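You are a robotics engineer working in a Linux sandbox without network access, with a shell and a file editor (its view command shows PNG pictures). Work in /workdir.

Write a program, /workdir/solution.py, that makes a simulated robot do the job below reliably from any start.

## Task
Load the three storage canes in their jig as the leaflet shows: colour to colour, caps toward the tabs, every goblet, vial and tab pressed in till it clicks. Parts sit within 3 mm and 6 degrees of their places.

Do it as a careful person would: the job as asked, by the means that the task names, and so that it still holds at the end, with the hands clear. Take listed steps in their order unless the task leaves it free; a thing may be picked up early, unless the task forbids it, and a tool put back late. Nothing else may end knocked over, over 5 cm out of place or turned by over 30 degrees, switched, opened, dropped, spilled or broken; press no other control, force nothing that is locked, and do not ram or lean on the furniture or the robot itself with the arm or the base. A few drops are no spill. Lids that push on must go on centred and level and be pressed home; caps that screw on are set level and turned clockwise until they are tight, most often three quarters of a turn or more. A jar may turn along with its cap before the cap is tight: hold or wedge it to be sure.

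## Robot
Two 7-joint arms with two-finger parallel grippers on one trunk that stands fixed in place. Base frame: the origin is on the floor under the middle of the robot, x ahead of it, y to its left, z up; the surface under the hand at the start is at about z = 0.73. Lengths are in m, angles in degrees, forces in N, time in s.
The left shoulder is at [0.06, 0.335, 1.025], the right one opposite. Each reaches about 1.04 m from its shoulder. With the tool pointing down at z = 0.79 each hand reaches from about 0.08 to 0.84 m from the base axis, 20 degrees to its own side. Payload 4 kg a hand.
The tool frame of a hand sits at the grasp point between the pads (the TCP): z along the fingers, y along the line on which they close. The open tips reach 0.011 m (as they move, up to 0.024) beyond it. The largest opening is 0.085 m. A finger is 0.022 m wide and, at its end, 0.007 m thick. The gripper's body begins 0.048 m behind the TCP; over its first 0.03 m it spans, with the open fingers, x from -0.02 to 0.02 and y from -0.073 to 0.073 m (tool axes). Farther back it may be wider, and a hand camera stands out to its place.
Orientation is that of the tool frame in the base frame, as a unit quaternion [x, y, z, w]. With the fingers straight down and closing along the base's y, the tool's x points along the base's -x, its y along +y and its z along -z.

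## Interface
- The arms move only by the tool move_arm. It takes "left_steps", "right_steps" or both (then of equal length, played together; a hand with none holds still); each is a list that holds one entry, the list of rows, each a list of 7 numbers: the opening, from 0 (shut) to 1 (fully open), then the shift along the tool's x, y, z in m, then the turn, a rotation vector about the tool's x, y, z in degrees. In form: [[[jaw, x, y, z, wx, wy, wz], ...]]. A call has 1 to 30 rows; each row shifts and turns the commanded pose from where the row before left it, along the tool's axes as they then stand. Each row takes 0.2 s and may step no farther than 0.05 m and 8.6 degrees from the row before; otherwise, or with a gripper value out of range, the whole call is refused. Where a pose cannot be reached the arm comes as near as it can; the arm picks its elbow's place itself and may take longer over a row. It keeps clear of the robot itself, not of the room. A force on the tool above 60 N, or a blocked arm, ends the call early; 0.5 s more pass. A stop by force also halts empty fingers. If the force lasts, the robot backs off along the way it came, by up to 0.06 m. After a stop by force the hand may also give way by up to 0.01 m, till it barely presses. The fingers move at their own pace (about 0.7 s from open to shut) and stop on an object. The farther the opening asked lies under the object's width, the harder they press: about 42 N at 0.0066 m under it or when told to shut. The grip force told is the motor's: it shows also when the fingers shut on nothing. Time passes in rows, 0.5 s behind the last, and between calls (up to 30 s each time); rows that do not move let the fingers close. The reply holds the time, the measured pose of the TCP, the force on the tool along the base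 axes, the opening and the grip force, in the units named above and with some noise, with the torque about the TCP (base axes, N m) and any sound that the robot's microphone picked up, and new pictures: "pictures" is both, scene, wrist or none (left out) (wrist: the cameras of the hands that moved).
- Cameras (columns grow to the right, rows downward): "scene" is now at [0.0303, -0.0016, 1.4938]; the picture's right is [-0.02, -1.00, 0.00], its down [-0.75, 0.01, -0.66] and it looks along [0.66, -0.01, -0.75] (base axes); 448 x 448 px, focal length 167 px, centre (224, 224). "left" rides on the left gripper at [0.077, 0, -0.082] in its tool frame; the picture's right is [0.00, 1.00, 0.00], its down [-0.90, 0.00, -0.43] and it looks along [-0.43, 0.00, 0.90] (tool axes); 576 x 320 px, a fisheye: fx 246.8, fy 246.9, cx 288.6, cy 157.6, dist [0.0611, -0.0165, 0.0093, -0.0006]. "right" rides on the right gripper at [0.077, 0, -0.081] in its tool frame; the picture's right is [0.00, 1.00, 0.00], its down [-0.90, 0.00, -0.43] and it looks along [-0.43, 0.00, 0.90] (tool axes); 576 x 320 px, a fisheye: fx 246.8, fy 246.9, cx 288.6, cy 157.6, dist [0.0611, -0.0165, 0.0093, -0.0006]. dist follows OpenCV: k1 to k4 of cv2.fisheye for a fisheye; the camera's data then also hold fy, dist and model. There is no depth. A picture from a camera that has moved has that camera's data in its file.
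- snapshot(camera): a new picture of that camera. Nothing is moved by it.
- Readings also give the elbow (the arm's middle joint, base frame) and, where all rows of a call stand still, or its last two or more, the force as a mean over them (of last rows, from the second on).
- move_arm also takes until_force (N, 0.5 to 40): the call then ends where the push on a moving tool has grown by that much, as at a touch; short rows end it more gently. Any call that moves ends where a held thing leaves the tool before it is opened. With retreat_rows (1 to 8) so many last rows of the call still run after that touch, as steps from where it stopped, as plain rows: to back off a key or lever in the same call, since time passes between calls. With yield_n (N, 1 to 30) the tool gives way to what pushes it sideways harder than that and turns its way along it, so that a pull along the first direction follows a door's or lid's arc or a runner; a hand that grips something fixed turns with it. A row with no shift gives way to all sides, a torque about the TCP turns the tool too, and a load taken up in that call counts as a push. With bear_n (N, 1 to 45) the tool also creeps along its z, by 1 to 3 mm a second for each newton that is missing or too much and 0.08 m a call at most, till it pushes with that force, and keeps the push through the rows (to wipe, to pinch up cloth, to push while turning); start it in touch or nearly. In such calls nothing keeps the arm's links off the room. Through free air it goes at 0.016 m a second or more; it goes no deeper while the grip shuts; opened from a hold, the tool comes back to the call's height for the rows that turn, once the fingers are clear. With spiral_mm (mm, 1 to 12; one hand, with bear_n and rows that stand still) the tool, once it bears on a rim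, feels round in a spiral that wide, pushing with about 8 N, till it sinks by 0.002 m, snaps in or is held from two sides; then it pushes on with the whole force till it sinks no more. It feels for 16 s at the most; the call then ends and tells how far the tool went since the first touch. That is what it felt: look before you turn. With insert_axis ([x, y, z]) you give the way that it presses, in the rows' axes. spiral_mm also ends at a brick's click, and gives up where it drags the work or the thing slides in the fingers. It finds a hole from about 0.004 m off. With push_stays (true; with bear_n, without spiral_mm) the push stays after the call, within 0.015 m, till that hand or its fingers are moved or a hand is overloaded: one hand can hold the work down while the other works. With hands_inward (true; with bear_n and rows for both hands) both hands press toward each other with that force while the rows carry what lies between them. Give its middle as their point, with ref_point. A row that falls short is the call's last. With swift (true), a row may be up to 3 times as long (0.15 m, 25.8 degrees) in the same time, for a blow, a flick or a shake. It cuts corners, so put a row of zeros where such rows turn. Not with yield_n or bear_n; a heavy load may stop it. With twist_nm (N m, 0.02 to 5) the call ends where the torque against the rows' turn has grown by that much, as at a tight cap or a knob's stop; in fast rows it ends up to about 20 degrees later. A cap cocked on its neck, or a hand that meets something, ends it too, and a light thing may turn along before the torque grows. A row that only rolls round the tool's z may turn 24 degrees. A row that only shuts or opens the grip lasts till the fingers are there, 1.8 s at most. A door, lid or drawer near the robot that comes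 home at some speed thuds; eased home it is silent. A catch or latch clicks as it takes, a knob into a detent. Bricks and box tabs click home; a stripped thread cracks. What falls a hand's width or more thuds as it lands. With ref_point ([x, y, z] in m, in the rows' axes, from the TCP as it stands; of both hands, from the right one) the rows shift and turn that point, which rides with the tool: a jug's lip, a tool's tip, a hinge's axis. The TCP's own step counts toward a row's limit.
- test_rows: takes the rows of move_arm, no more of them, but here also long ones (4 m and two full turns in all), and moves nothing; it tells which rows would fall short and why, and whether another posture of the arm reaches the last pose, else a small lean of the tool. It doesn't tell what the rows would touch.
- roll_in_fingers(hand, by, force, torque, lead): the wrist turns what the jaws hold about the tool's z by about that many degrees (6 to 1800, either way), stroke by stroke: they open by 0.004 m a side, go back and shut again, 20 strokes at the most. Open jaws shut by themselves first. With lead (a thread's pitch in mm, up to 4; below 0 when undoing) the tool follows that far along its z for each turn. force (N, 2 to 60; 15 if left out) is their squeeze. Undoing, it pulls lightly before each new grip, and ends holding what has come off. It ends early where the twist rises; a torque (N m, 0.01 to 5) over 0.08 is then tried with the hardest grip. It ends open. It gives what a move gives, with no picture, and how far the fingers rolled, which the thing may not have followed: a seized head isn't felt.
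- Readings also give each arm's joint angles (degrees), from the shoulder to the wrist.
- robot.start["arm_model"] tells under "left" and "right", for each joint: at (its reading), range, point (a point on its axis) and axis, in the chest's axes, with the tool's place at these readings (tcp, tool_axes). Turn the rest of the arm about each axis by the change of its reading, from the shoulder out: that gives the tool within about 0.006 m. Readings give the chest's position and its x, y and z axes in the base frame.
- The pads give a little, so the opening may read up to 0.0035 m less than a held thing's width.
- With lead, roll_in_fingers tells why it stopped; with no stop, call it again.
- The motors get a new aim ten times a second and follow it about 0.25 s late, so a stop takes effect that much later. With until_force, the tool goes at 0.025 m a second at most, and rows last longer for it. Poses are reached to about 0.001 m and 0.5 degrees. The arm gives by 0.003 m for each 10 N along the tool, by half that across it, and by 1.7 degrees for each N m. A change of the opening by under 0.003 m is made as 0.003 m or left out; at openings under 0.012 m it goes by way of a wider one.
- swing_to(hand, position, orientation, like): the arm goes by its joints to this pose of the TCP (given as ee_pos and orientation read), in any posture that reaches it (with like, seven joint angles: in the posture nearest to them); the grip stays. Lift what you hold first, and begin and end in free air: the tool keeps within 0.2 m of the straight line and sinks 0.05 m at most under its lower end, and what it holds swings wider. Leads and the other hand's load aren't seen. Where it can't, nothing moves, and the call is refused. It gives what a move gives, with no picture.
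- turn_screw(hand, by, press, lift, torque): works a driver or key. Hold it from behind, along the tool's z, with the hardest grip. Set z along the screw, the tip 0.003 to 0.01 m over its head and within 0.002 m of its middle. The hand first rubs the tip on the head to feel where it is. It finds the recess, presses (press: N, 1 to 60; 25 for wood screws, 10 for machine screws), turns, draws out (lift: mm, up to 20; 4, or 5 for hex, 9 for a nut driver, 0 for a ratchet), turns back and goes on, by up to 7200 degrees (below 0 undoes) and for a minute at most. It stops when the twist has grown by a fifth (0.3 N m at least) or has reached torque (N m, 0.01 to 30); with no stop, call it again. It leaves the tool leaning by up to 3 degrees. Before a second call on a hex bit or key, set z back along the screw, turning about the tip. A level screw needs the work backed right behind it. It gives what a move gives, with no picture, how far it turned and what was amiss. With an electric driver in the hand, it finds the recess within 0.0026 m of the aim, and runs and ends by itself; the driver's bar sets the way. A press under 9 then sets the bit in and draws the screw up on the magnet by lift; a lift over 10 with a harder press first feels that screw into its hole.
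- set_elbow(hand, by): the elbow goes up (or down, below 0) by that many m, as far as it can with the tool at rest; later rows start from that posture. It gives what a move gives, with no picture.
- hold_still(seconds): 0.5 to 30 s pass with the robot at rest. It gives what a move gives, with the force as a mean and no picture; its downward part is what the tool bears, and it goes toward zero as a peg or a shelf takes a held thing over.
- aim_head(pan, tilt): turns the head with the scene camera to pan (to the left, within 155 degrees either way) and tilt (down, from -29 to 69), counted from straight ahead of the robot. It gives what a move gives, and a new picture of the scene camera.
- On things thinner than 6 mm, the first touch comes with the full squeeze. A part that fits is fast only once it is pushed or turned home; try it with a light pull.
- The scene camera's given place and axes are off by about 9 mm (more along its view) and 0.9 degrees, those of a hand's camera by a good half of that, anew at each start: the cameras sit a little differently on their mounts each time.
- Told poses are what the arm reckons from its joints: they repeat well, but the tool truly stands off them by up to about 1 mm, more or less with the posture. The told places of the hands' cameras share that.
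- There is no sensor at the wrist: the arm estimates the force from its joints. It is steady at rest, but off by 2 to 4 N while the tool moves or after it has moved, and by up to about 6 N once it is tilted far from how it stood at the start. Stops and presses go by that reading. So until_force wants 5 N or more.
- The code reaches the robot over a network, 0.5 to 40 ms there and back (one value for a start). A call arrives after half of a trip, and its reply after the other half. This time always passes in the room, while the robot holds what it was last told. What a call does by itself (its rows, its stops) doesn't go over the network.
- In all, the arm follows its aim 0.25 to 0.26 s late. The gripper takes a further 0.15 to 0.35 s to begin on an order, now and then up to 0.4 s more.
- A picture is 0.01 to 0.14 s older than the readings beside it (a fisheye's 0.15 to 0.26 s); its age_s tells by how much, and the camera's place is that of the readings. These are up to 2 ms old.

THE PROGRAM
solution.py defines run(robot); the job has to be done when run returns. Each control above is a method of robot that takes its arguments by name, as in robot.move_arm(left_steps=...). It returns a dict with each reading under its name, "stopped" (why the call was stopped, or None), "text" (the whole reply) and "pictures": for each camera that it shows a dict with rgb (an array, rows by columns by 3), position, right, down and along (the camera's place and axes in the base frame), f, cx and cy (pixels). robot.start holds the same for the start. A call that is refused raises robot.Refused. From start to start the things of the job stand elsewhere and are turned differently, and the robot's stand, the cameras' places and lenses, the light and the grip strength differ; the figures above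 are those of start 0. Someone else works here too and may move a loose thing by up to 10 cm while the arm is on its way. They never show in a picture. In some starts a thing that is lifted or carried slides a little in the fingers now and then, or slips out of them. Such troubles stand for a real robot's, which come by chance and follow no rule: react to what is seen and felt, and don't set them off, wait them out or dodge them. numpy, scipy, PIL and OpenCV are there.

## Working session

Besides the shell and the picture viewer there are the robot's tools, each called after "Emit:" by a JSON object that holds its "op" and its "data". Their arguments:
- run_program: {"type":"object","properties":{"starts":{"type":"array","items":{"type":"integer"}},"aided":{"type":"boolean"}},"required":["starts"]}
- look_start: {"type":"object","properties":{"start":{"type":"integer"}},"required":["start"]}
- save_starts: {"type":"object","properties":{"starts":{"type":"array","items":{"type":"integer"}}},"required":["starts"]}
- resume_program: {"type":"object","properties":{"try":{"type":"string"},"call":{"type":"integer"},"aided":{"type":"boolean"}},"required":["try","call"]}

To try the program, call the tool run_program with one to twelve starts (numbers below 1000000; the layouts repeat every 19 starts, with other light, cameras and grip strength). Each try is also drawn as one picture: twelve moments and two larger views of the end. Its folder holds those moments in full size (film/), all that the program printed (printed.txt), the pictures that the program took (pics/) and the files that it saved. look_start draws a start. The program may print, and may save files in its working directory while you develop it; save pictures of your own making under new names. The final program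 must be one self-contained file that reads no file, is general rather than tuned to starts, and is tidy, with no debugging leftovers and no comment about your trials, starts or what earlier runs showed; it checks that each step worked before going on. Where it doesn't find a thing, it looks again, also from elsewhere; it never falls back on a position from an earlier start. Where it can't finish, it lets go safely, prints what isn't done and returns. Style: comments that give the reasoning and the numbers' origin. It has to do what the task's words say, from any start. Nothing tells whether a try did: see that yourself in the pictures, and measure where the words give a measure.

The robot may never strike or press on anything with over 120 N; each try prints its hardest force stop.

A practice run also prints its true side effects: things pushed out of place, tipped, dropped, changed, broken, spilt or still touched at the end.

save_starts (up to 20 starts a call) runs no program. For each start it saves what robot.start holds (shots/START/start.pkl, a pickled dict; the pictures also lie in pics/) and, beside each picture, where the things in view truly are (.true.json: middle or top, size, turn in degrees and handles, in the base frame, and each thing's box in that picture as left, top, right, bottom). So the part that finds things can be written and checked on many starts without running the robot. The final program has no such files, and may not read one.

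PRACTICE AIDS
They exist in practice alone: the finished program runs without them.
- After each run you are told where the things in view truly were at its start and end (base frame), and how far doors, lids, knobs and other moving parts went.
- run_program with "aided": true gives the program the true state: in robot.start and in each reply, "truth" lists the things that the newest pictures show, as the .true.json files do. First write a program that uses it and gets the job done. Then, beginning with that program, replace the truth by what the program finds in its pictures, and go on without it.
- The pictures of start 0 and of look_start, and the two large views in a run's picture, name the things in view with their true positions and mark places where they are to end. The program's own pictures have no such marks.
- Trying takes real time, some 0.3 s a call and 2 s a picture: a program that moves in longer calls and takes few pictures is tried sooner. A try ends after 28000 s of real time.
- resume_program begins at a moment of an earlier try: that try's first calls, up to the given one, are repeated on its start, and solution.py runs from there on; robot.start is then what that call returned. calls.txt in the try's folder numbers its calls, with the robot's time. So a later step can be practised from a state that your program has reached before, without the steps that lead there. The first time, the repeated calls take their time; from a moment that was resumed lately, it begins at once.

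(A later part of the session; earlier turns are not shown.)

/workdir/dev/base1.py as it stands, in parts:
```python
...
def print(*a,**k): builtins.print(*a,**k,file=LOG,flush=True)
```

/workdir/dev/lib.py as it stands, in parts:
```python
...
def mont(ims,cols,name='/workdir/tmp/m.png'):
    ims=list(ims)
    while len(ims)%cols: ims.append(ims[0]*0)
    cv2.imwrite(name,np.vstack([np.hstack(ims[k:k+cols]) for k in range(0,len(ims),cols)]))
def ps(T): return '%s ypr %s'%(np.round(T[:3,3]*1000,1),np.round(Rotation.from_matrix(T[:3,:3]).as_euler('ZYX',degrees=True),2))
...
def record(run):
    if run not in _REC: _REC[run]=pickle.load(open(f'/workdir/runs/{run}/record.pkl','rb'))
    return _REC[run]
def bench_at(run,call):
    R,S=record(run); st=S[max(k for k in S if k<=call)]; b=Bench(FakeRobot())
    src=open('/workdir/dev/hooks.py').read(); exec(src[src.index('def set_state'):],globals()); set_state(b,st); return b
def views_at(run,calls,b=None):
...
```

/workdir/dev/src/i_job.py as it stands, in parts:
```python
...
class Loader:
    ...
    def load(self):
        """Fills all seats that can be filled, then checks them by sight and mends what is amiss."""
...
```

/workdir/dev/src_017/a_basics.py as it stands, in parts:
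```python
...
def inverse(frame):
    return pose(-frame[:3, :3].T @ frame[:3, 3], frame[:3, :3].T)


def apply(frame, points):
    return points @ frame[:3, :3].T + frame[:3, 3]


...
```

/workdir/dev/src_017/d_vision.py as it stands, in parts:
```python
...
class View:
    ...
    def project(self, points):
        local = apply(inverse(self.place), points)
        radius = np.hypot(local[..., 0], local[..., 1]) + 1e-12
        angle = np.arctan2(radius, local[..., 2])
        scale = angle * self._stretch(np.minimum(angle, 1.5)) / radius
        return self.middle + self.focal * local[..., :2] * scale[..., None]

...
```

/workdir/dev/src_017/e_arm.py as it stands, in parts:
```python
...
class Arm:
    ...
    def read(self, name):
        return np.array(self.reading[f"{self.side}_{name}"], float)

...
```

```bash
cd /workdir && cat dev/hooks.py dev/trace.py dev/lib.py dev/ov.sh dev/seg.sh; ls runs; cat tmp/g2.py
```

```text
# ================= development hooks
import builtins, pickle, time, os, warnings; warnings.simplefilter("ignore", UserWarning)
np.set_printoptions(precision=4, suppress=True, linewidth=200)
LOG = open('log.txt', 'w')
def log(*a): builtins.print(*a, file=LOG, flush=True)
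def ps(T): return '%s ypr %s' % (np.round(T[:3, 3] * 1000, 1), np.round(Rotation.from_matrix(T[:3, :3]).as_euler('ZYX', degrees=True), 1))
def es(T): return '%s rot %s' % (np.round(T[:3, 3] * 1000, 2), np.round(Rotation.from_matrix(T[:3, :3]).as_rotvec(degrees=True), 2))
REPLIES = {}; STATES = {}
class Spy:
    def __init__(s, robot): s.r = robot; s.start = robot.start; s.Refused = robot.Refused; s.last = robot.start; s.n = 0; s.pics = 0; s.truth = None
    def __getattr__(s, name):
        f = getattr(s.r, name)
        def g(**k):
            try: r = f(**k)
            except s.Refused as e:
                log('   refused', name, str(e)[:150], np.round(k.get('like', []))); REPLIES.setdefault(('refused', s.n), []).append(name); raise
            s.n += 1
            REPLIES[s.n] = dict({a: b for a, b in r.items() if a not in ('arm_model', 'pictures')}, pictures={h: {a: b for a, b in p.items() if a != 'rgb'} for h, p in (r.get('pictures') or {}).items()}, call=name)
            if r.get('truth') is not None: s.truth = r['truth']['things'] if isinstance(r['truth'], dict) else r['truth']
            if name == 'snapshot':
                s.pics += 1; log('   #%d snap' % s.n)
            else:
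                s.last = r
                h = k.get('hand') or ('left' if 'left_steps' in k else 'right')
                extra = [l[:170] for l in r['text'].split('\n') if l and not l.startswith(('left_', 'right_', 'chest', 'head', 'clock', 'left joints', 'right joints', 'truth'))]
                log('   #%d %s %s t%.0f' % (s.n, name[:5], h[0], r['clock']), np.round(np.array(r[h + '_ee_pos']) * 1000, 1), 'F', r.get(h + '_mean force') or r[h + '_force'], 'w', r[h + '_width'], {a: b for a, b in k.items() if a in ('until_force', 'bear_n', 'spiral_mm', 'yield_n')} or '', extra or '')
            return r
        return g
def save_shots(): pickle.dump((REPLIES, STATES), open('record.pkl', 'wb'))
def get_state(b):
    P = lambda p: (p.kind, p.colour, p.frame, p.failures[:])
    return dict(jig=b.jig, fixtures=[((JIG, *TRAYS).index(k), f) for k, f in b.fixtures.items()], loose=[P(p) for p in b.loose], seated={tuple(s): P(p) for s, p in b.seated.items()}, working=b.working,
                arms={h: (a.aim, a.jaw, dict(a.camera.__dict__), {k: v for k, v in a.reading.items() if k not in ('pictures', 'arm_model')}) for h, a in b.arms.items()})
def set_state(b, st):
    def P(k, c, f, fails): p = Part(k, c, f); p.failures = fails; return p
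    b.set_jig(st['jig']); b.fixtures = {(JIG, *TRAYS)[k]: f for k, f in st['fixtures']}; b.loose = [P(*p) for p in st['loose']]; b.working = st['working']
    b.seated = {next(s for s in SEATS if s[:2] == k[:2] and abs(s.x - k[2]) < 3): P(*p) for k, p in st['seated'].items()}
    for h, (aim, jaw, cam, rd) in st['arms'].items(): a = b.arms[h]; a.aim, a.jaw, a.reading = aim, jaw, rd; a.camera.__dict__.update(cam)


# ================= tracing
def _wrap(cls, name, before=None, after=None):
    f = getattr(cls, name)
    def g(self, *a, **k):
        if before: log('>>', name, before(self, *a, **k))
        t = time.process_time(); r = f(self, *a, **k)
        if after: log('<<', name, after(r, self, *a, **k), '(%.0fs cpu)' % (time.process_time() - t))
        return r
    setattr(cls, name, g)
def _plan(p):
    return p and '%s %s cost %.1f grasp %.1f w%.1f open%.1f slant %d>%d tool %s' % (p.side, 'SEAT' if p.seated else 'bench', p.cost, p.grasp.cost, p.grasp.width / MM, p.grasp.opening / MM, angle_between(p.grasp.tool[:3, 2], -Z), angle_between((p.end @ p.grasp.grip)[:3, 2], -Z), ps(p.grasp.tool))
_wrap(Loader, 'handle', lambda s, p, seat, **k: '=========== %s %s seat %s call %d' % (p, ps(p.frame), seat and seat.x, s.bench.robot.n))
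_wrap(Planner, 'best', None, lambda r, *a: _plan(r))
_wrap(Planner, 'drag', None, lambda r, s, *a: r and '%.1f %s %s -> %s' % (r.cost, r.side, ps(r.start), ps(r.finish)))
_wrap(Bench, 'refit', None, lambda r, s, p, v: '%s %d views q%.2f %s' % (r, len(v), p.quality, ps(p.frame)))
_wrap(Bench, 'search', lambda s, side, p: 'TROUBLE ' + str(p))
_wrap(Bench, 'survey', lambda s, **k: '' if k else 'TROUBLE', lambda r, s, **k: '%s %d loose %d fixtures minq %.2f' % (r, len(s.loose), len(s.fixtures), min([p.quality for p in s.loose] + [1])))
_wrap(Bench, 'sits', None, lambda r, s, seat, v: '%s %s' % (r or 'TROUBLE', seat))
_wrap(Loader, 'pick', None, lambda r, *a: 'ok' if r else 'TROUBLE')
for _n in ('put_aside', 'lose', 'press_home', 'drag'): _wrap(Loader, _n, lambda *a: 'TROUBLE')
def _keep(self):
    STATES[self.bench.robot.n] = get_state(self.bench); save_shots()
    self.count = getattr(self, 'count', 0) + 1
    if self.count > LIMIT: raise StopIteration
    return _next(self)
_next = Loader.next_handling; Loader.next_handling = _keep
LIMIT = 999; RESUME = None
_run = run
def run(robot):
    spy = Spy(robot); t = time.time()
    try:
        if RESUME:
            st = pickle.load(open('/workdir/runs/%s/record.pkl' % RESUME[0], 'rb'))[1][RESUME[1]]; spy.n = RESUME[1]
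            spy.start = dict(spy.start, pictures=pickle.load(open('/workdir/shots/0/start.pkl', 'rb'))['pictures'])
            bench = Bench(spy); set_state(bench, st); resumed(bench)
        else: _run(spy)
    except StopIteration: pass
    finally:
        save_shots(); log('END calls', spy.n, 'pictures', spy.pics, 'real %.0f cpu %.0f' % (time.time() - t, time.process_time()))
def resumed(bench): Loader(bench).load(); bench.park(bench.working)
_travel = Arm.travel
def _tr(self, room, target, load=NO_LOAD):
    n = self.robot.n; r = _travel(self, room, target, load)
    if not r: log('TROUBLE travel', self.side, 'moved' if self.robot.n > n else 'no route', ps(self.tool), '->', ps(target))
    return r
Arm.travel = _tr
_wrap(Planner, 'out_of_groove', None, lambda r, s, *a: r and '%.1f %s %s -> %s' % (r.cost, r.side, ps(r.start), ps(r.finish)))
import glob,sys,pickle,time
for f in sorted(glob.glob('/workdir/dev/src/*.py')): exec(compile(open(f).read(),f,'exec'))
np.set_printoptions(precision=4, suppress=True, linewidth=200)
def toolpose(rd,h): return pose(rd[h+'_ee_pos'],Rotation.from_quat(rd[h+'_orientation']).as_matrix())
def load_old(run):
    S=pickle.load(open(f'/workdir/runs/{run}/shots.pkl','rb')); cams={}
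    for s in S:
        h=s['hand']
        if h not in cams: cams[h]=Camera(s['pic'],toolpose(s['read'],h))
    return [View(s['pic'],cams[s['hand']],s['read'][s['hand']+'_width']) for s in S],cams
def draw(view,items,sc=2,crop=None,gain=1.0,reach=3):
    im=cv2.resize(np.clip(view.rgb*gain,0,255).astype(np.uint8)[:,:,::-1],None,fx=sc,fy=sc,interpolation=cv2.INTER_CUBIC)
    for k,(sh,fr) in enumerate(items):
        P,px,n,c=outline(view,sh,fr,[it for j,it in enumerate(items) if j!=k])
        if not len(P): continue
        m,f=find_edges(view,px,n,c,reach)
        for p,nn,mm,ff in zip(px,n,m,f):
            q=((p+0.5)*sc-0.5).round().astype(int); cv2.circle(im,tuple(int(v) for v in q),1 if sc>3 else 0,(0,255,255) if ff and abs(mm)<0.8 else (255,0,255),-1)
    if crop is not None:
        u,v=(view.project(np.array(crop[0]))*sc); im=cv2.getRectSubPix(im,(crop[1],crop[2]),(float(int(u)),float(int(v))))
    return im
def mont(ims,cols,name='/workdir/tmp/m.png'):
    ims=list(ims)
    while len(ims)%cols: ims.append(ims[0]*0)
    cv2.imwrite(name,np.vstack([np.hstack(ims[k:k+cols]) for k in range(0,len(ims),cols)]))
def ps(T): return '%s ypr %s'%(np.round(T[:3,3]*1000,1),np.round(Rotation.from_matrix(T[:3,:3]).as_euler('ZYX',degrees=True),2))
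def es(T): return '%s rot %s'%(np.round(T[:3,3]*1000,2),np.round(Rotation.from_matrix(T[:3,:3]).as_rotvec(degrees=True),2))
sys.path.insert(0,'/workdir/dev'); from truth import truth
def start_views(s):
    st=pickle.load(open(f'/workdir/shots/{s}/start.pkl','rb'))
    return [View(st['pictures'][h],Camera(st['pictures'][h],toolpose(st,h)),0.085) for h in ('left','right')]
def rundir(s): return glob.glob(f'/workdir/runs/009_start{s}') [0] if s<2 else (f'/workdir/runs/010_start{s}' if s<=10 else f'/workdir/runs/011_start{s}')
def load_survey(s):
    S=pickle.load(open(rundir(s)+'/shots.pkl','rb')); sv=start_views(s); cams={'left':sv[0].camera,'right':sv[1].camera}
    V=[View(x['pic'],cams[x['hand']],x['read'][x['hand']+'_width']) for x in S]
    for v,x in zip(V,S): v.hand=x['hand']; v.name=x['name']
    sv[0].hand='left'; sv[1].hand='right'
    return sv,V,cams
def survey(s):
    sv,V,cams=load_survey(s); jig,c=pickle.load(open('/workdir/tmp/cal.pkl','rb'))[s]
    for h in cams: cams[h].error,cams[h].gain,cams[h].base=c[h]
    return jig,V
def ortho(V,low,high,pitch,z,power=6):
    g=level_grid(low,high,pitch,z); acc=np.zeros(g.shape,np.float32); w=np.zeros(g.shape[:2],np.float32)
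    for v in V:
        px=v.project(g); ok=v.within(px,8)&(v.sample(px,fmask(v))<0.01); d=np.linalg.norm(g-v.eye,axis=-1)
        ww=ok*(0.2/d)**power; acc+=v.sample(px)*ww[...,None]; w+=ww
    return np.clip(acc/np.maximum(w,1e-9)[...,None],0,255).astype(np.uint8)[::-1,::-1,::-1].copy()
def fmask(v):
    if not hasattr(v,'fm'):
        px=np.stack(np.meshgrid(np.arange(0,576,4),np.arange(0,320,4)),-1)+1.5
        m=(cast([v.fingers],v.eye,v.rays(px).reshape(-1,3))[1]>=0).reshape(px.shape[:2]).astype(np.float32)
        v.fm=cv2.resize(cv2.dilate(m,np.ones((5,5))),(576,320))
    return v.fm
def parts(s): return [Part(*p) for p in pickle.load(open(f'/workdir/tmp/parts{s}.pkl','rb'))]
def trays(s): return [(TRAYS[k],f) for k,f in pickle.load(open(f'/workdir/tmp/trays{s}.pkl','rb'))]
def jig_of(s): return pickle.load(open('/workdir/tmp/cal.pkl','rb'))[s][0]
class FakeRobot:
    Refused=RuntimeError
    def __init__(s): s.start=pickle.load(open('/workdir/shots/0/start.pkl','rb'))
_REC={}
def record(run):
    if run not in _REC: _REC[run]=pickle.load(open(f'/workdir/runs/{run}/record.pkl','rb'))
    return _REC[run]
def bench_at(run,call):
    R,S=record(run); st=S[max(k for k in S if k<=call)]; b=Bench(FakeRobot())
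    src=open('/workdir/dev/hooks.py').read(); exec(src[src.index('def set_state'):],globals()); set_state(b,st); return b
def views_at(run,calls,b=None):
    R,S=record(run); b=b or bench_at(run,calls[0]); V=[]
    snaps=sorted(n for n in R if isinstance(n,int) and R[n]['call']=='snapshot'); files=sorted((f for f in glob.glob(f'/workdir/runs/{run}/pics/*.png') if '/000_' not in f),key=lambda f:int(f.split('/')[-1].split('_')[0]))[-len(snaps):]
    for n in calls:
        if n not in R: continue
        if R[n]['call']!='snapshot': continue
        h,p=next(iter(R[n]['pictures'].items())); p=dict(p,rgb=cv2.imread(files[snaps.index(n)])[:,:,::-1].copy())
        v=View(p,b.arms[h].camera,R[n-1][h+'_width']); v.n=n; v.hand=h; V.append(v)
    return V
def log(*a): pass
#!/bin/bash
# compact overview of a run
grep -E "=====|TROUBLE|END|landed|refused|<< drag|<< survey" /workdir/runs/$1/log.txt | sed 's/ ypr \[[^]]*\]//g; s/ (.*cpu)//; s/>> handle ===========/==/; s/ tool .*//' | cut -c1-110 | awk '{printf "%s%s", (/^==|^END/ ? "\n" : " | "), $0}' | sed 's/  */ /g; s/\[-*0\. -*0\. 0\. *\] //g' | cut -c1-${2:-260}; echo
#!/bin/bash
# usage: seg.sh run from to  -> log between calls
awk -v a=$2 -v b=$3 '{ if (match($0,/^   #[0-9]+/)) n=substr($0,5,RLENGTH-4)+0; if (n>=a && n<=b) print }' /workdir/runs/$1/log.txt | grep -v "^   #[0-9]* snap$" | sed "s/{'until_force': \([0-9]*\)}/uf\1/; s/ move_ / m /; s/ (0s cpu)//; s/  */ /g" | cut -c1-${4:-210}
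003_start0
004_start0
005_start3
006_start3
007_start3
008_start3
009_start0
009_start1
010_start10
010_start2
010_start3
010_start4
010_start5
010_start6
010_start7
010_start8
010_start9
011_start11
011_start12
011_start13
011_start14
011_start15
011_start16
011_start17
011_start18
012_start3
013_start0
013_start3
014_start23
014_start37
015_start3
015_start37
016_start29
016_start31
017_start33
017_start34
017_start36
017_start56
018_start34
018_start37
exec(open('/workdir/dev/lib.py').read())
def pl(p): return p and '%s %s cost %.1f grasp %.1f w%.1f open%.1f slant %d'%(p.side,'SEAT' if p.seated else 'bench',p.cost,p.grasp.cost,p.grasp.width/MM,p.grasp.opening/MM,angle_between(p.grasp.tool[:3,2],-Z))
b=bench_at('017_start34',165); L=Loader(b)
p=next(p for p in b.loose if str(p)=='red cane')
for dy in (0,2,-2,4,-4,7,-7):
    p.frame=laid((0.635+dy*MM,-0.091,0.738),-89)
    P=L.planner(p,SEATS[0]); r=P.best(b.both()); d=None if r else P.drag(['right','left'])
    print('cane',dy,pl(r),d and (d.cost,ps(d.end)))
b=bench_at('017_start56',336); L=Loader(b)
for kind in ('goblet','vial','tab'):
  p=next(p for p in b.loose if str(p)=='green '+kind); keep=p.frame
  for x,y,yaw in ((-88,23,0),(-88,33,0),(-88,13,180),(-88,23,12),(-60,28,0),(20,-23,0),(100,-30,5),(20,-23,45)):
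    if yaw==45 and kind!='tab': continue
    p.frame=b.jig@laid((x*MM,y*MM,0.008+(0.0062 if kind!='tab' else 0.0085)),yaw); t=time.time()
    P=L.planner(p,next(s for s in SEATS if s[:2]==(kind,GREEN))); r=P.best(b.both()); d=g=None
    if not r or r.grasp.cost>5:
        d=P.drag(['right','left']); g=P.out_of_groove(b.jig,['right','left'])
    J=lambda T: np.round(apply(inverse(b.jig),T[:3,3])/MM,1)
    print(kind,x,y,yaw,pl(r),'drag',d and (round(d.cost,1),J(d.end)),'groove',g and (g.side,J(g.start),J(g.finish)),'%.0fs'%(time.time()-t))
  p.frame=keep
```

```bash
cd /workdir && dev/seg.sh 018_start34 440 475 200; echo ------; dev/seg.sh 018_start37 345 400 200
```

```text
 #440 m r t631 [ 771.2 -368.2 787. ] F [0.2, -0.5, -0.7] w 0.0243 uf9 
 #441 m r t631 [ 771.1 -368.2 786.9] F [0.19, -0.89, -0.64] w 0.0243 
last look 0.74 [-0.12 -0.2 -0.11] rot [ 0.08 0.06 -0.51]
 #443 m r t632 [ 772.1 -367.9 782.1] F [-0.5, -0.7, -0.8] w 0.0243 
 #444 m r t634 [ 776.5 -371.1 757.4] F [0.6, 0.4, -0.9] w 0.0243 uf7 
 #445 m r t635 [ 776.5 -371.1 757.7] F [0.63, 0.42, -0.61] w 0.0125 
 #446 m r t637 [ 776.4 -371.3 772.1] F [1.0, -0.9, -3.2] w 0.0125 uf30 
 #447 m r t638 [ 776.1 -370.6 809.5] F [1.7, 1.3, 0.7] w 0.0125 
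<< pick ok
 #448 swing r t644 [611.2 -16.3 809.3] F [-0.2, -0.9, -1.9] w 0.0125 
 #449 m r t645 [674.8 -34.3 802.3] F [0.8, -0.7, -0.6] w 0.0125 
 #450 m r t646 [675.6 -34.4 797.2] F [-0.8, -0.7, -2.5] w 0.0125 uf9 
 #451 m r t648 [675.9 -33.7 783.1] F [1.4, -0.4, 1.5] w 0.0125 uf7 
X TROUBLE dropped in groove
 #452 m r t649 [676.2 -33.8 783.6] F [1.83, 0.33, 1.79] w 0.0184 
 #453 m r t650 [675.5 -38.2 802.1] F [-2.2, 0.0, -0.2] w 0.0179 
 #454 m r t651 [675.4 -37.6 826.2] F [-2.1, 1.3, -1.0] w 0.0179 
>> handle =========== red goblet [675.6 -30.4 744.2] ypr [-89.9 -0. -0. ] seat -87.8 call 454
<< best None (1s cpu)
 #455 swing r t654 [726.8 -92.7 831.1] F [-0.1, 0.1, 0.0] w 0.0179 
 #456 m r t654 [726.4 -92.3 830.9] F [0.05, 0.34, -0.12] w 0.0179 
 #458 swing r t656 [675.4 -16.3 831.7] F [0.7, -1.0, -0.5] w 0.0179 
 #459 m r t657 [675.6 -16.2 832. ] F [0.65, -1.01, -0.48] w 0.0179 
 #461 swing r t659 [611.1 -86.4 832.5] F [-0.7, 0.4, -0.2] w 0.0179 
 #462 m r t660 [611.1 -86.4 832.5] F [-0.31, 0.4, 0.13] w 0.0179 
<< refit True 3 views q0.84 [681. -29.9 745.2] ypr [-87.5 -0.2 0. ]
<< best None (1s cpu)
<< drag None (4s cpu)
<< out_of_groove 8.0 left [679.5 10.9 775.3] ypr [-179.9 0. -180. ] -> [679.4 77.7 775.3] ypr [-179.9 0. -180. ]
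>> drag TROUBLE
 #464 swing r t669 [ 380. -370.4 1050.6] F [-0.9, 0.5, -1.1] w 0.0179 
 #465 m l t670 [ 359.9 549.7 1049.9] F [-4.04, -0.18, 0.8] w 0.0 
 #466 swing l t676 [679.3 10.7 823.5] F [-4.1, 0.7, 0.1] w 0.0 
 #467 m l t679 [680.3 11.3 776.9] F [-3.5, -0.8, -0.4] w 0.0 uf7 
 #468 m l t680 [680.7 10.9 774.5] F [-4.1, -0.3, 2.8] w 0.0 
 #469 m l t686 [680.4 71.1 773.6] F [-3.3, -5.4, 0.1] w 0.0 uf20 
 #470 m l t688 [680.8 78.5 773.4] F [-3.78, -4.28, -1.57] w 0.0 uf20 
 #471 m l t690 [680.9 78.6 777.3] F [-3.5, -4.3, -1.7] w 0.0 
 #472 m l t691 [680.3 79.2 824.1] F [-3.1, -1.6, -1.0] w 0.0 
>> handle =========== red goblet [680.8 36.9 745.2] ypr [-87.5 -0.2 0. ] seat -87.8 call 472
<< best left bench cost 5.5 grasp 1.1 w12.4 open24.4 slant 0>0 tool [679. 77.9 766.2] ypr [-87.5 -0.2 180. ] (2s cpu)
 #473 swing l t698 [612.9 90.1 832.9] F [-2.0, -0.1, 1.9] w 0.0 
 #474 m l t698 [613. 90.3 833.1] F [-1.93, -0.07, 1.9] w 0.0 
------
 #345 m r t566 [631.7 11.2 775.1] F [0.15, -1.03, -1.59] w 0.0 uf20 
 #346 m r t568 [631.5 11. 778.1] F [0.1, -1.6, -2.1] w 0.0 
 #347 m r t569 [631.6 10.7 825. ] F [-0.4, -1.1, -1.8] w 0.0 
>> handle =========== green goblet [632. 10.4 745.3] ypr [-88.6 0.9 -0. ] seat -87.8 call 347
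<< best right bench cost 11.6 grasp 7.2 w12.4 open15.0 slant 0>0 tool [631. 51.1 768.3] ypr [ 91.4 -0.9 180. ] (1s cpu)
 #348 swing r t575 [698.1 -43.5 833.8] F [-0.8, -1.8, -1.6] w 0.0 
 #349 m r t576 [698. -43.5 833.7] F [-0.88, -1.77, -1.69] w 0.0 
 #351 swing r t577 [631. 24.4 833.8] F [-0.7, -2.1, -2.3] w 0.0 
 #352 m r t578 [630.9 24.5 833.7] F [-0.63, -2.09, -2.38] w 0.0 
 #354 swing r t580 [567.9 -47.1 833.6] F [-0.4, -0.8, -1.4] w 0.0 
 #355 m r t581 [567.9 -47. 833.5] F [-0.55, -0.75, -1.66] w 0.0 
<< refit True 3 views q0.91 [631.5 40.6 744.8] ypr [-88.5 0.3 -0. ] (5s cpu)
 #357 swing r t587 [684.8 -21. 830.8] F [0.6, -1.5, -2.6] w 0.0 
 #358 m r t588 [684.4 -20.9 831.3] F [0.3, -1.01, -1.2] w 0.0 
 #360 swing r t589 [630.9 54.8 833.4] F [-0.4, -3.3, -0.3] w 0.0 
 #361 m r t590 [631.2 54.6 832.5] F [0.53, -1.42, -1.24] w 0.0 
 #363 swing r t592 [568. -17. 834.] F [-0.2, -2.0, -1.4] w 0.0 
 #364 m r t593 [567.6 -16.9 832.8] F [-0.1, -1.21, -1.08] w 0.0 
<< refit True 3 views q0.89 [631.4 39.9 745.1] ypr [-88.5 0.2 -0. ]
<< best None (1s cpu)
<< drag None (5s cpu)
<< out_of_groove 8.0 left [630.6 80.6 775.5] ypr [-179.8 0. -180. ] -> [630.5 129. 775.5] ypr [-179.8 0. -180. ]
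>> drag TROUBLE
 #366 swing r t603 [ 379.6 -370.4 1050.2] F [-1.0, -1.6, -0.8] w 0.0 
 #367 m l t604 [ 359.9 550.1 1049.7] F [1.07, 1.71, -0.47] w 0.0 
 #368 swing l t611 [630.6 80.6 824.2] F [-0.1, 1.8, 1.0] w 0.0 
 #369 m l t613 [629.1 79.6 776.2] F [0.2, 1.7, 0.3] w 0.0 uf7 
 #370 m l t614 [630.1 79.8 773.7] F [1.1, 0.8, 2.8] w 0.0 
 #371 m l t620 [629.9 126.8 773.4] F [0.24, 1.3, 0.9] w 0.0 uf20 
 #372 m l t622 [629.7 126.8 777.4] F [-0.2, 2.1, 0.1] w 0.0 
 #373 m l t623 [629.4 127. 823.5] F [1.5, 0.7, -0.3] w 0.0 
>> handle =========== green goblet [631.2 88.3 745.1] ypr [-88.5 0.2 -0. ] seat -87.8 call 373
<< best left bench cost 5.5 grasp 1.1 w12.4 open24.4 slant 0>0 tool [630.2 129.2 766.4] ypr [-88.5 0.2 180. ] (2s cpu)
 #374 swing l t630 [565.1 142.6 832.9] F [0.7, 2.3, 0.3] w 0.0 
 #375 m l t630 [565.2 142.7 832.8] F [0.72, 2.36, 0.29] w 0.0 
 #377 swing l t632 [631.6 74.6 833.1] F [1.0, 1.3, 0.3] w 0.0 
 #378 m l t633 [631.5 74.6 833.2] F [1.03, 1.32, 0.21] w 0.0 
 #380 swing l t634 [694.5 146.5 833.2] F [0.5, 0.7, 0.8] w 0.0 
 #381 m l t635 [694.3 146.2 833.2] F [0.47, 0.69, 0.66] w 0.0 
<< refit True 3 views q0.89 [631.6 44.5 744.9] ypr [-87.5 -0.5 -0. ] (5s cpu)
 #383 swing l t642 [565.5 98.7 832.9] F [0.4, 1.0, -0.2] w 0.0 
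 #384 m l t643 [565.3 99. 832.7] F [0.28, 1.05, -0.21] w 0.0 
 #386 swing l t645 [632. 30.5 832.3] F [0.5, 2.1, 0.9] w 0.0 
 #387 m l t646 [631.9 30.6 832.7] F [0.85, 2.31, 0.68] w 0.0 
 #389 swing l t648 [695.1 101.4 833.3] F [-0.1, 2.1, 0.7] w 0.0 
 #390 m l t649 [695.1 101.5 832.9] F [-0.05, 2.17, 0.77] w 0.0 
<< refit True 3 views q0.89 [631.5 44.6 744.9] ypr [-87.7 -0. -0. ]
<< best None (1s cpu)
<< drag 7.4 left [631.5 44.6 775.1] ypr [-177.7 0. -180. ] -> [630.3 74.6 775.1] ypr [-177.7 0. -180. ] (4s cpu)
>> drag TROUBLE
 #392 m l t655 [695.2 102.7 833.3] F [-0.08, 2.07, 0.73] w 0.0 
 #393 swing l t660 [631.3 45. 823.9] F [1.3, 1.1, -0.3] w 0.0 
 #394 m l t663 [630.6 43.5 776.6] F [0.7, 1.3, 0.6] w 0.0 uf7 
 #395 m l t664 [630.5 43.6 774.1] F [-0.3, 0.9, 1.2] w 0.0 
 #396 m l t668 [630. 73.1 773.9] F [0.48, 0.19, 2.83] w 0.0 uf20 
 #397 m l t669 [628.9 73.8 777.2] F [2.1, 1.2, 1.7] w 0.0 
 #398 m l t670 [629.5 73.4 824.6] F [0.6, 0.6, -0.2] w 0.0 
>> handle =========== red goblet [ 417. -118.8 735.6] ypr [-15.4 -0.9 0.2] seat -87.8 call 398
<< best left SEAT cost 1.2 grasp 0.0 w12.4 open24.4 slant 0>0 tool [ 416.7 -118.7 756.8] ypr [ 164.6 0.9 -180. ] (1s cpu)
 #399 swing l t673 [488.7 -71.5 823.5] F [0.9, 2.8, 1.5] w 0.0 
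 #400 m l t674 [488.4 -70.6 823.6] F [1.02, 2.25, 0.89] w 0.0 
```

```bash
cd /workdir && for r in 016_start29 016_start31 017_start33 017_start34 017_start36 017_start56 018_start34 018_start37; do awk '/>> handle/{k=$5} /<< refit/{print k, $6}' runs/$r/log.txt; done | sed 's/q//' | python3 -c "
import sys,collections,numpy as np
d=collections.defaultdict(list)
for l in sys.stdin:
    k,q=l.split(); d[k].append(float(q))
for k,v in d.items(): print(k,len(v),np.percentile(v,[0,5,25,50,75,100]))
"; python3 - <<'E'
import pickle
for r in ('018_start34','018_start37'):
    print(r, sorted(pickle.load(open(f'/workdir/runs/{r}/record.pkl','rb'))[1]))
E
dev/ov.sh 018_start37 200; grep -n "" runs/018_start37/calls.txt | sed -n '340,350p'
```

```text
vial 89 [0.66  0.808 0.86  0.89  0.9   0.93 ]
cane 53 [0.69 0.71 0.74 0.76 0.79 0.89]
goblet 123 [0.6   0.821 0.86  0.89  0.91  0.96 ]
tab 53 [0.56  0.666 0.71  0.76  0.78  0.85 ]
018_start34 [71, 97, 122, 148, 190, 232, 300, 317, 342, 383, 454, 472, 498, 523, 548, 573, 589, 614, 639, 655, 671, 687, 703, 728, 744, 769, 785, 810, 826, 842, 867, 883, 908, 924, 949]
018_start37 [71, 96, 138, 180, 209, 230, 297, 331, 347, 373, 398, 438, 551, 576, 592, 617, 642, 658, 683, 708, 724, 740, 765, 790, 815, 840, 856, 881, 906, 922, 947, 972, 988]
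 | << survey True 18 loose 4 fixtures minq 0.80
== green vial [632.8 1.6 744.4] seat None call 71
== red cane [811.1 -48.2 742.1] seat 0 call 96 | landed -0.1 yaw 180
== green cane [770.6 -49.7 742.2] seat 0 call 138 | landed 0.0 yaw 180
== blue cane [706.9 -89.1 738.4] seat 0 call 180
== blue cane [409. 151.2 730. ] seat 0 call 209 | << pick TROUBLE
== blue cane [416.9 152. 739. ] seat 0 call 230 | landed 1.8 yaw -0
== green goblet [ 665.8 -388.1 740.9] seat -87.8 call 271 | X TROUBLE dropped in groove
== green goblet [634.8 39. 744.2] seat -87.8 call 297 | << drag None
== blue vial [628.7 137.2 737.6] seat None call 306
== green goblet [631.6 39.7 744.3] seat -87.8 call 331 | << drag 11.2 right [631.2 40.4 775.8] -> [632. 10.4 775.8] | >> drag TROUBLE
== green goblet [632. 10.4 745.3] seat -87.8 call 347 | << drag None | >> drag TROUBLE
== green goblet [631.2 88.3 745.1] seat -87.8 call 373 | << drag 7.4 left [631.5 44.6 775.1] -> [630.3 74.6 775.1] | >> drag TROUBLE
== red goblet [ 417. -118.8 735.6] seat -87.8 call 398 | landed 1.3 yaw 90
== blue goblet [ 450.9 -284.3 735.6] seat -87.8 call 438 | landed 0.7 yaw 90
== green goblet [630.3 74.6 744.9] seat -87.8 call 477 | << drag 7.4 right [631.6 44.7 774.4] -> [630.4 74.6 774.4] | >> drag TROUBLE
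== green goblet [630.4 74.6 744.2] seat -87.8 call 502 | << drag 7.7 left [631.6 44.7 774.6] -> [630.5 74.7 774.6] | >> drag TROUBLE
== green goblet [630.5 74.7 744.4] seat -87.8 call 519 | << drag 7.5 left [631.7 44.8 774.6] -> [630.5 74.8 774.6] | >> drag TROUBLE
== green goblet [630.5 74.8 744.3] seat -87.8 call 535 | << drag 3.6 left [630.5 72.9 774.4] -> [629.9 87.9 774.4] | >> drag TROUBLE
== green goblet [629.9 87.9 744.2] seat -87.8 call 551 | << drag 6.6 left [631.5 46.3 775. ] -> [630.3 76.3 775. ] | >> drag TROUBLE
== green goblet [630.3 76.3 744.7] seat -87.8 call 576 | << drag 6.6 left [631.5 46.6 774.6] -> [630.3 76.6 774.6] | >> drag TROUBLE
== green goblet [630.3 76.6 744.4] seat -87.8 call 592 | << drag 6.6 left [631.6 46.6 774.6] -> [630.4 76.5 774.6] | >> drag TROUBLE
== green goblet [630.4 76.5 744.4] seat -87.8 call 617 | << drag 6.6 left [631.5 46.4 774.5] -> [630.3 76.4 774.5] | >> drag TROUBLE
== green goblet [630.3 76.4 744.3] seat -87.8 call 642 | << drag 6.6 left [631.6 46.7 774.9] -> [630.3 76.7 774.9] | >> drag TROUBLE
== green goblet [630.3 76.7 744.6] seat -87.8 call 658 | << drag 6.6 left [631.5 46.6 775. ] -> [630.4 76.6 775. ] | >> drag TROUBLE
== green goblet [630.4 76.6 744.7] seat -87.8 call 683 | << drag 6.6 left [631.6 46.5 775.1] -> [630.4 76.5 775.1] | >> drag TROUBLE
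== green goblet [630.4 76.5 744.8] seat -87.8 call 708 | << drag 6.6 left [631.6 46.8 774.6] -> [630.4 76.8 774.6] | >> drag TROUBLE
== green goblet [630.4 76.8 744.3] seat None call 724 | << drag 6.6 left [631.6 46.9 774.8] -> [630.4 76.8 774.8] | >> drag TROUBLE
== green goblet [630.4 76.8 744.5] seat None call 740 | << drag 6.6 left [631.5 46.7 774.3] -> [630.3 76.7 774.3] | >> drag TROUBLE
== green goblet [630.3 76.7 744. ] seat None call 765 | << drag 6.6 left [631.7 46.7 774.9] -> [630.5 76.7 774.9] | >> drag TROUBLE
== green goblet [630.5 76.7 744.6] seat None call 790 | << drag 6.6 left [631.6 46.8 775. ] -> [630.5 76.8 775. ] | >> drag TROUBLE
== green goblet [630.5 76.8 744.8] seat None call 815 | << drag 6.6 left [631.5 46.7 774.5] -> [630.3 76.7 774.5] | >> drag TROUBLE
== green goblet [630.3 76.7 744.3] seat None call 840 | << drag 6.6 left [631.5 46.9 774.8] -> [630.3 76.9 774.8] | >> drag TROUBLE
== green goblet [630.3 76.9 744.6] seat None call 856 | << drag 6.6 left [631.6 46.7 775. ] -> [630.4 76.7 775. ] | >> drag TROUBLE
== green goblet [630.4 76.7 744.8] seat None call 881 | << drag 6.6 left [631.4 46.8 774.5] -> [630.2 76.8 774.5] | >> drag TROUBLE
== green goblet [630.2 76.8 744.3] seat None call 906 | << drag 6.6 left [631.6 46.9 774.3] -> [630.4 76.8 774.3] | >> drag TROUBLE
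== green goblet [630.4 76.8 744.1] seat None call 922 | << drag 6.6 left [631.5 46.9 774.3] -> [630.3 76.8 774.3] | >> drag TROUBLE
== green goblet [630.3 76.8 744.1] seat None call 947 | << drag 6.6 left [631.5 46.8 774.7] -> [630.3 76.8 774.7] | >> drag TROUBLE
== green goblet [630.3 76.8 744.5] seat None call 972 | << drag 6.6 left [631.7 46.9 775.7] -> [630.4 76.8 775.7] | >> drag TROUBLE
== red vial [771.4 217.3 736.4] seat -10 call 988 | landed 1.8 yaw -90
END calls 1027 pictures 220 real 1888 cpu 439

340:340 544.9 s snapshot
341:341 553.8 s move_arm
342:342 558.8 s swing_to
343:343 561.3 s move_arm
344:344 562.3 s move_arm
345:345 566.2 s move_arm
346:346 567.5 s move_arm
347:347 569.0 s move_arm
348:348 574.9 s swing_to
349:349 575.6 s move_arm
350:350 575.6 s snapshot
```

```bash
cd /workdir && export OMP_NUM_THREADS=1 && cat > tmp/g3.py <<'E'
exec(open('/workdir/dev/lib.py').read())
run='018_start37'; b=bench_at(run,592); print(ps(b.jig))
V=views_at(run,range(592,617),b)
p=next(p for p in b.loose if str(p)=='green goblet')
c=np.array([0.6315,0.095,0.744])
ims=[]
for v in V[:6]:
    u=v.project(c); im=cv2.getRectSubPix(np.clip(v.rgb,0,255).astype(np.uint8)[:,:,::-1],(150,120),(float(u[0]),float(u[1])))
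    ims.append(cv2.resize(im,None,fx=3,fy=3,interpolation=cv2.INTER_CUBIC))
mont(ims,3)
print(apply(inverse(b.jig),np.array([0.6315,0.0468,0.7445])))
E
python3 tmp/g3.py
```

```text
[608.1 -49.1 730. ] ypr [-89.81   0.     0.  ]
[-0.0958  0.0238  0.0145]
```

View /workdir/tmp/m.png

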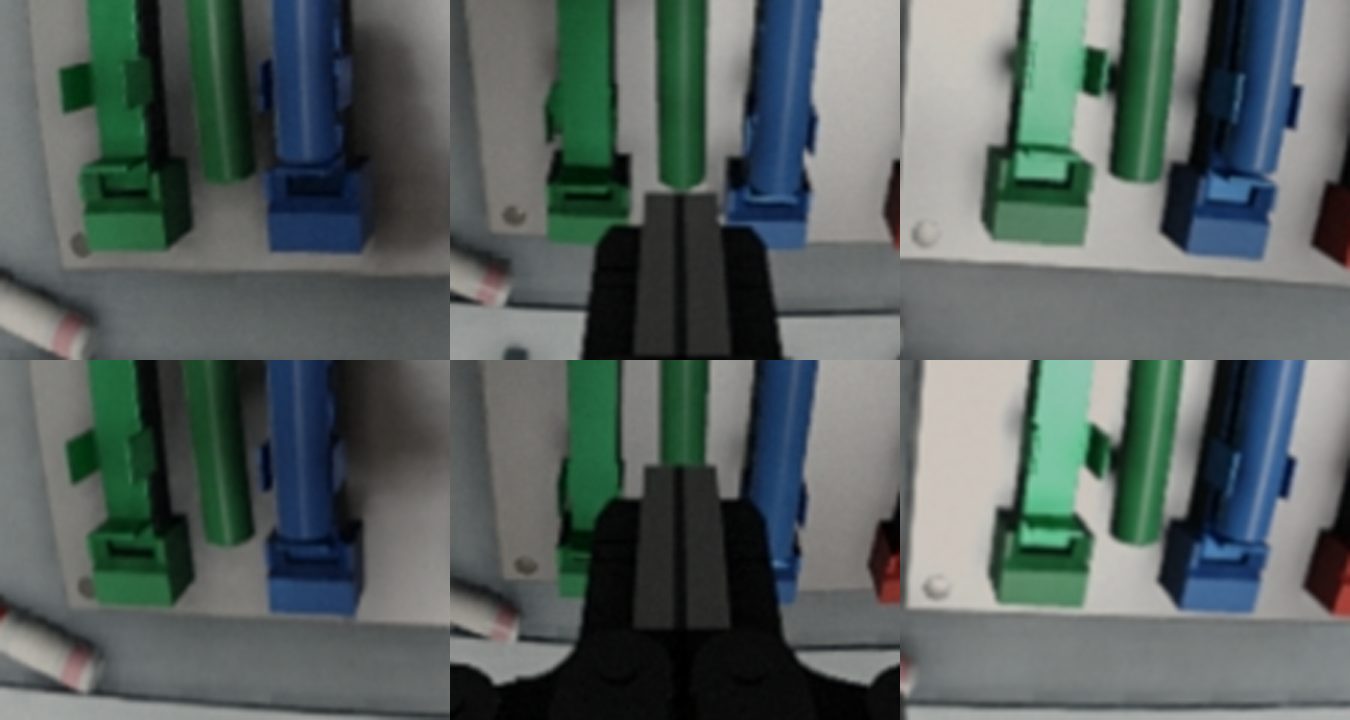

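```bash
cd /workdir && dev/ov.sh 018_start34 200 | head -20; dev/seg.sh 018_start34 300 345 170 | grep -v "swing\|F \[.*\] w [0-9.]* $"; dev/seg.sh 018_start34 308 317 170;  dev/seg.sh 018_start37 340 347 170
```

```text
 | << survey True 18 loose 4 fixtures minq 0.70
== blue goblet [ 540.1 -264. 741.8] seat None call 71
== blue vial [679.6 14.9 744.8] seat None call 97 | << drag None
== green vial [733.7 5.4 745. ] seat None call 122
== red cane [635.4 -91.4 738.8] seat 0 call 148 | landed 0.5 yaw -180
== blue cane [ 779.6 -100.2 741.8] seat 0 call 190 | landed -0.2 yaw -180
== green cane [ 819.9 -100.3 742.2] seat 0 call 232 | landed -0.3 yaw -180
== green goblet [ 494. -139.5 737.1] seat -87.8 call 274 | X TROUBLE dropped in groove
== green goblet [683.6 -12.4 744.2] seat -87.8 call 300 | << drag None | >> drag TROUBLE
== green goblet [683.4 37. 744.8] seat -87.8 call 317
== blue goblet [437. 0.2 736.2] seat -87.8 call 342 | landed 1.2 yaw 91
== green goblet [ 456.8 -161. 736.2] seat -87.8 call 383 | landed 1.2 yaw 90
== red goblet [ 780.5 -373.3 737.8] seat -87.8 call 427 | X TROUBLE dropped in groove
== red goblet [675.6 -30.4 744.2] seat -87.8 call 454 | << drag None | >> drag TROUBLE
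== red goblet [680.8 36.9 745.2] seat -87.8 call 472 | << drag None | >> drag TROUBLE
== red goblet [681.4 36.8 744.7] seat -87.8 call 498 | << drag None | >> drag TROUBLE
== red goblet [678.2 37. 744.6] seat -87.8 call 523 | << drag None | >> drag TROUBLE
== red goblet [675.6 36.7 744.8] seat -87.8 call 548 | << drag 9.3 left [676.4 -7.2 775. ] -> [678.3 22.7 775. ] | >> drag TROUBLE
== red goblet [678.3 22.7 744.6] seat -87.8 call 573 | << drag 9.9 left [676.6 -7.1 775. ] -> [678.5 22.9 775. ] | >> drag TROUBLE
== red goblet [678.5 22.9 744.7] seat -87.8 call 589 | << drag 9.2 left [676.5 -7. 775.1] -> [678.4 23. 775.1] | >> drag TROUBLE
>> handle =========== green goblet [683.6 -12.4 744.2] ypr [-89.9 -0. 7. ] seat -87.8 call 300
<< best None (1s cpu)
<< refit True 3 views q0.85 [683.5 -12.3 744.8] ypr [-89.3 -0.1 7. ]
<< best None (1s cpu)
<< drag None (5s cpu)
<< out_of_groove 8.0 left [679.5 28.2 775.1] ypr [-179.9 0. -180. ] -> [679.4 77.6 775.1] ypr [-179.9 0. -180. ]
>> drag TROUBLE
 #313 m l t468 [680.7 29.1 777.1] F [-3.1, -1.5, 0.9] w 0.0 uf7 
 #315 m l t474 [680.9 79.3 773.9] F [-2.56, 0.21, 3.09] w 0.0 uf20 
>> handle =========== green goblet [683.4 37. 744.8] ypr [-89.3 -0.1 7. ] seat -87.8 call 317
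<< best left bench cost 5.6 grasp 1.1 w12.4 open24.4 slant 0>0 tool [682.9 78.1 764.4] ypr [-89.3 -0.1 180. ] (1s cpu)
<< refit True 3 views q0.86 [684.7 39.5 744.3] ypr [-87.9 -0.8 7. ]
<< best left bench cost 4.8 grasp 0.7 w12.4 open24.4 slant 0>0 tool [683.4 73.7 765. ] ypr [-87.9 -0.8 180. ] (1s cpu)
 #329 m l t499 [684. 74.9 795.2] F [-4.2, -2.0, 0.7] w 0.0248 uf9 
last look 0.82 [ 0.08 -0.17 0.18] rot [-0.02 -0.07 0.35]
 #333 m l t502 [684.5 73.4 764.7] F [-2.8, -0.7, 1.0] w 0.0248 uf7 
 #335 m l t505 [684.2 73.7 780.2] F [-1.6, -0.6, -1.1] w 0.0125 uf30 
<< pick ok
 #338 m l t511 [ 457.5 -125.9 772.1] F [-3.1, -2.0, 1.8] w 0.0125 uf9 
 #339 m l t514 [ 457.3 -126.6 757.3] F [-2.8, -1.4, 1.4] w 0.0125 uf7 
>> handle =========== blue goblet [437. 0.2 736.2] ypr [-90. 0. 0.] seat -87.8 call 342
<< best left SEAT cost 0.1 grasp 0.0 w12.4 open24.4 slant 0>0 tool [437. 0.2 757.4] ypr [-90. 0. 180.]
 #308 m r t447 [618.6 -68.4 832.5] F [1.18, 1.36, 0.5] w 0.0184 
<< refit True 3 views q0.85 [683.5 -12.3 744.8] ypr [-89.3 -0.1 7. ]
<< best None (1s cpu)
<< drag None (5s cpu)
<< out_of_groove 8.0 left [679.5 28.2 775.1] ypr [-179.9 0. -180. ] -> [679.4 77.6 775.1] ypr [-179.9 0. -180. ]
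>> drag TROUBLE
 #310 swing r t458 [ 379.3 -369.6 1050.4] F [0.3, -0.5, -1.0] w 0.0184 
 #311 m l t459 [ 360.2 550.4 1049.8] F [-1.87, -4.1, 1.46] w 0.0 
 #312 swing l t465 [679.9 28.9 824. ] F [-2.5, -1.4, 2.1] w 0.0 
 #313 m l t468 [680.7 29.1 777.1] F [-3.1, -1.5, 0.9] w 0.0 uf7 
 #314 m l t469 [681.2 29. 774.7] F [-3.4, -1.1, 3.0] w 0.0 
 #315 m l t474 [680.9 79.3 773.9] F [-2.56, 0.21, 3.09] w 0.0 uf20 
 #316 m l t476 [681. 78.9 777.3] F [-3.6, -1.3, 2.2] w 0.0 
 #317 m l t478 [680.5 77.9 823.5] F [-3.0, -1.1, 0.6] w 0.0 
>> handle =========== green goblet [683.4 37. 744.8] ypr [-89.3 -0.1 7. ] seat -87.8 call 317
<< best left bench cost 5.6 grasp 1.1 w12.4 open24.4 slant 0>0 tool [682.9 78.1 764.4] ypr [-89.3 -0.1 180. ] (1s cpu)
<< refit True 3 views q0.87 [631.2 40.4 745.3] ypr [-88.6 0.9 -0. ]
<< best None (1s cpu)
<< drag 11.2 right [631.2 40.4 775.8] ypr [-178.6 0. -180. ] -> [632. 10.4 775.8] ypr [-178.6 0. -180. ] (6s cpu)
>> drag TROUBLE
 #341 m r t554 [565.9 -15.9 832.5] F [-0.67, -2.07, -1.3] w 0.0 
 #342 swing r t559 [630.8 40.2 824.3] F [-0.8, -1.2, -1.3] w 0.0 
 #343 m r t561 [631. 40.7 777.7] F [0.0, -2.8, -2.2] w 0.0 uf7 
 #344 m r t562 [630.7 40.4 774.9] F [-0.1, -1.1, -0.8] w 0.0 
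 #345 m r t566 [631.7 11.2 775.1] F [0.15, -1.03, -1.59] w 0.0 uf20 
 #346 m r t568 [631.5 11. 778.1] F [0.1, -1.6, -2.1] w 0.0 
 #347 m r t569 [631.6 10.7 825. ] F [-0.4, -1.1, -1.8] w 0.0 
>> handle =========== green goblet [632. 10.4 745.3] ypr [-88.6 0.9 -0. ] seat -87.8 call 347
<< best right bench cost 11.6 grasp 7.2 w12.4 open15.0 slant 0>0 tool [631. 51.1 768.3] ypr [ 91.4 -0.9 180. ] (1s cpu)
```

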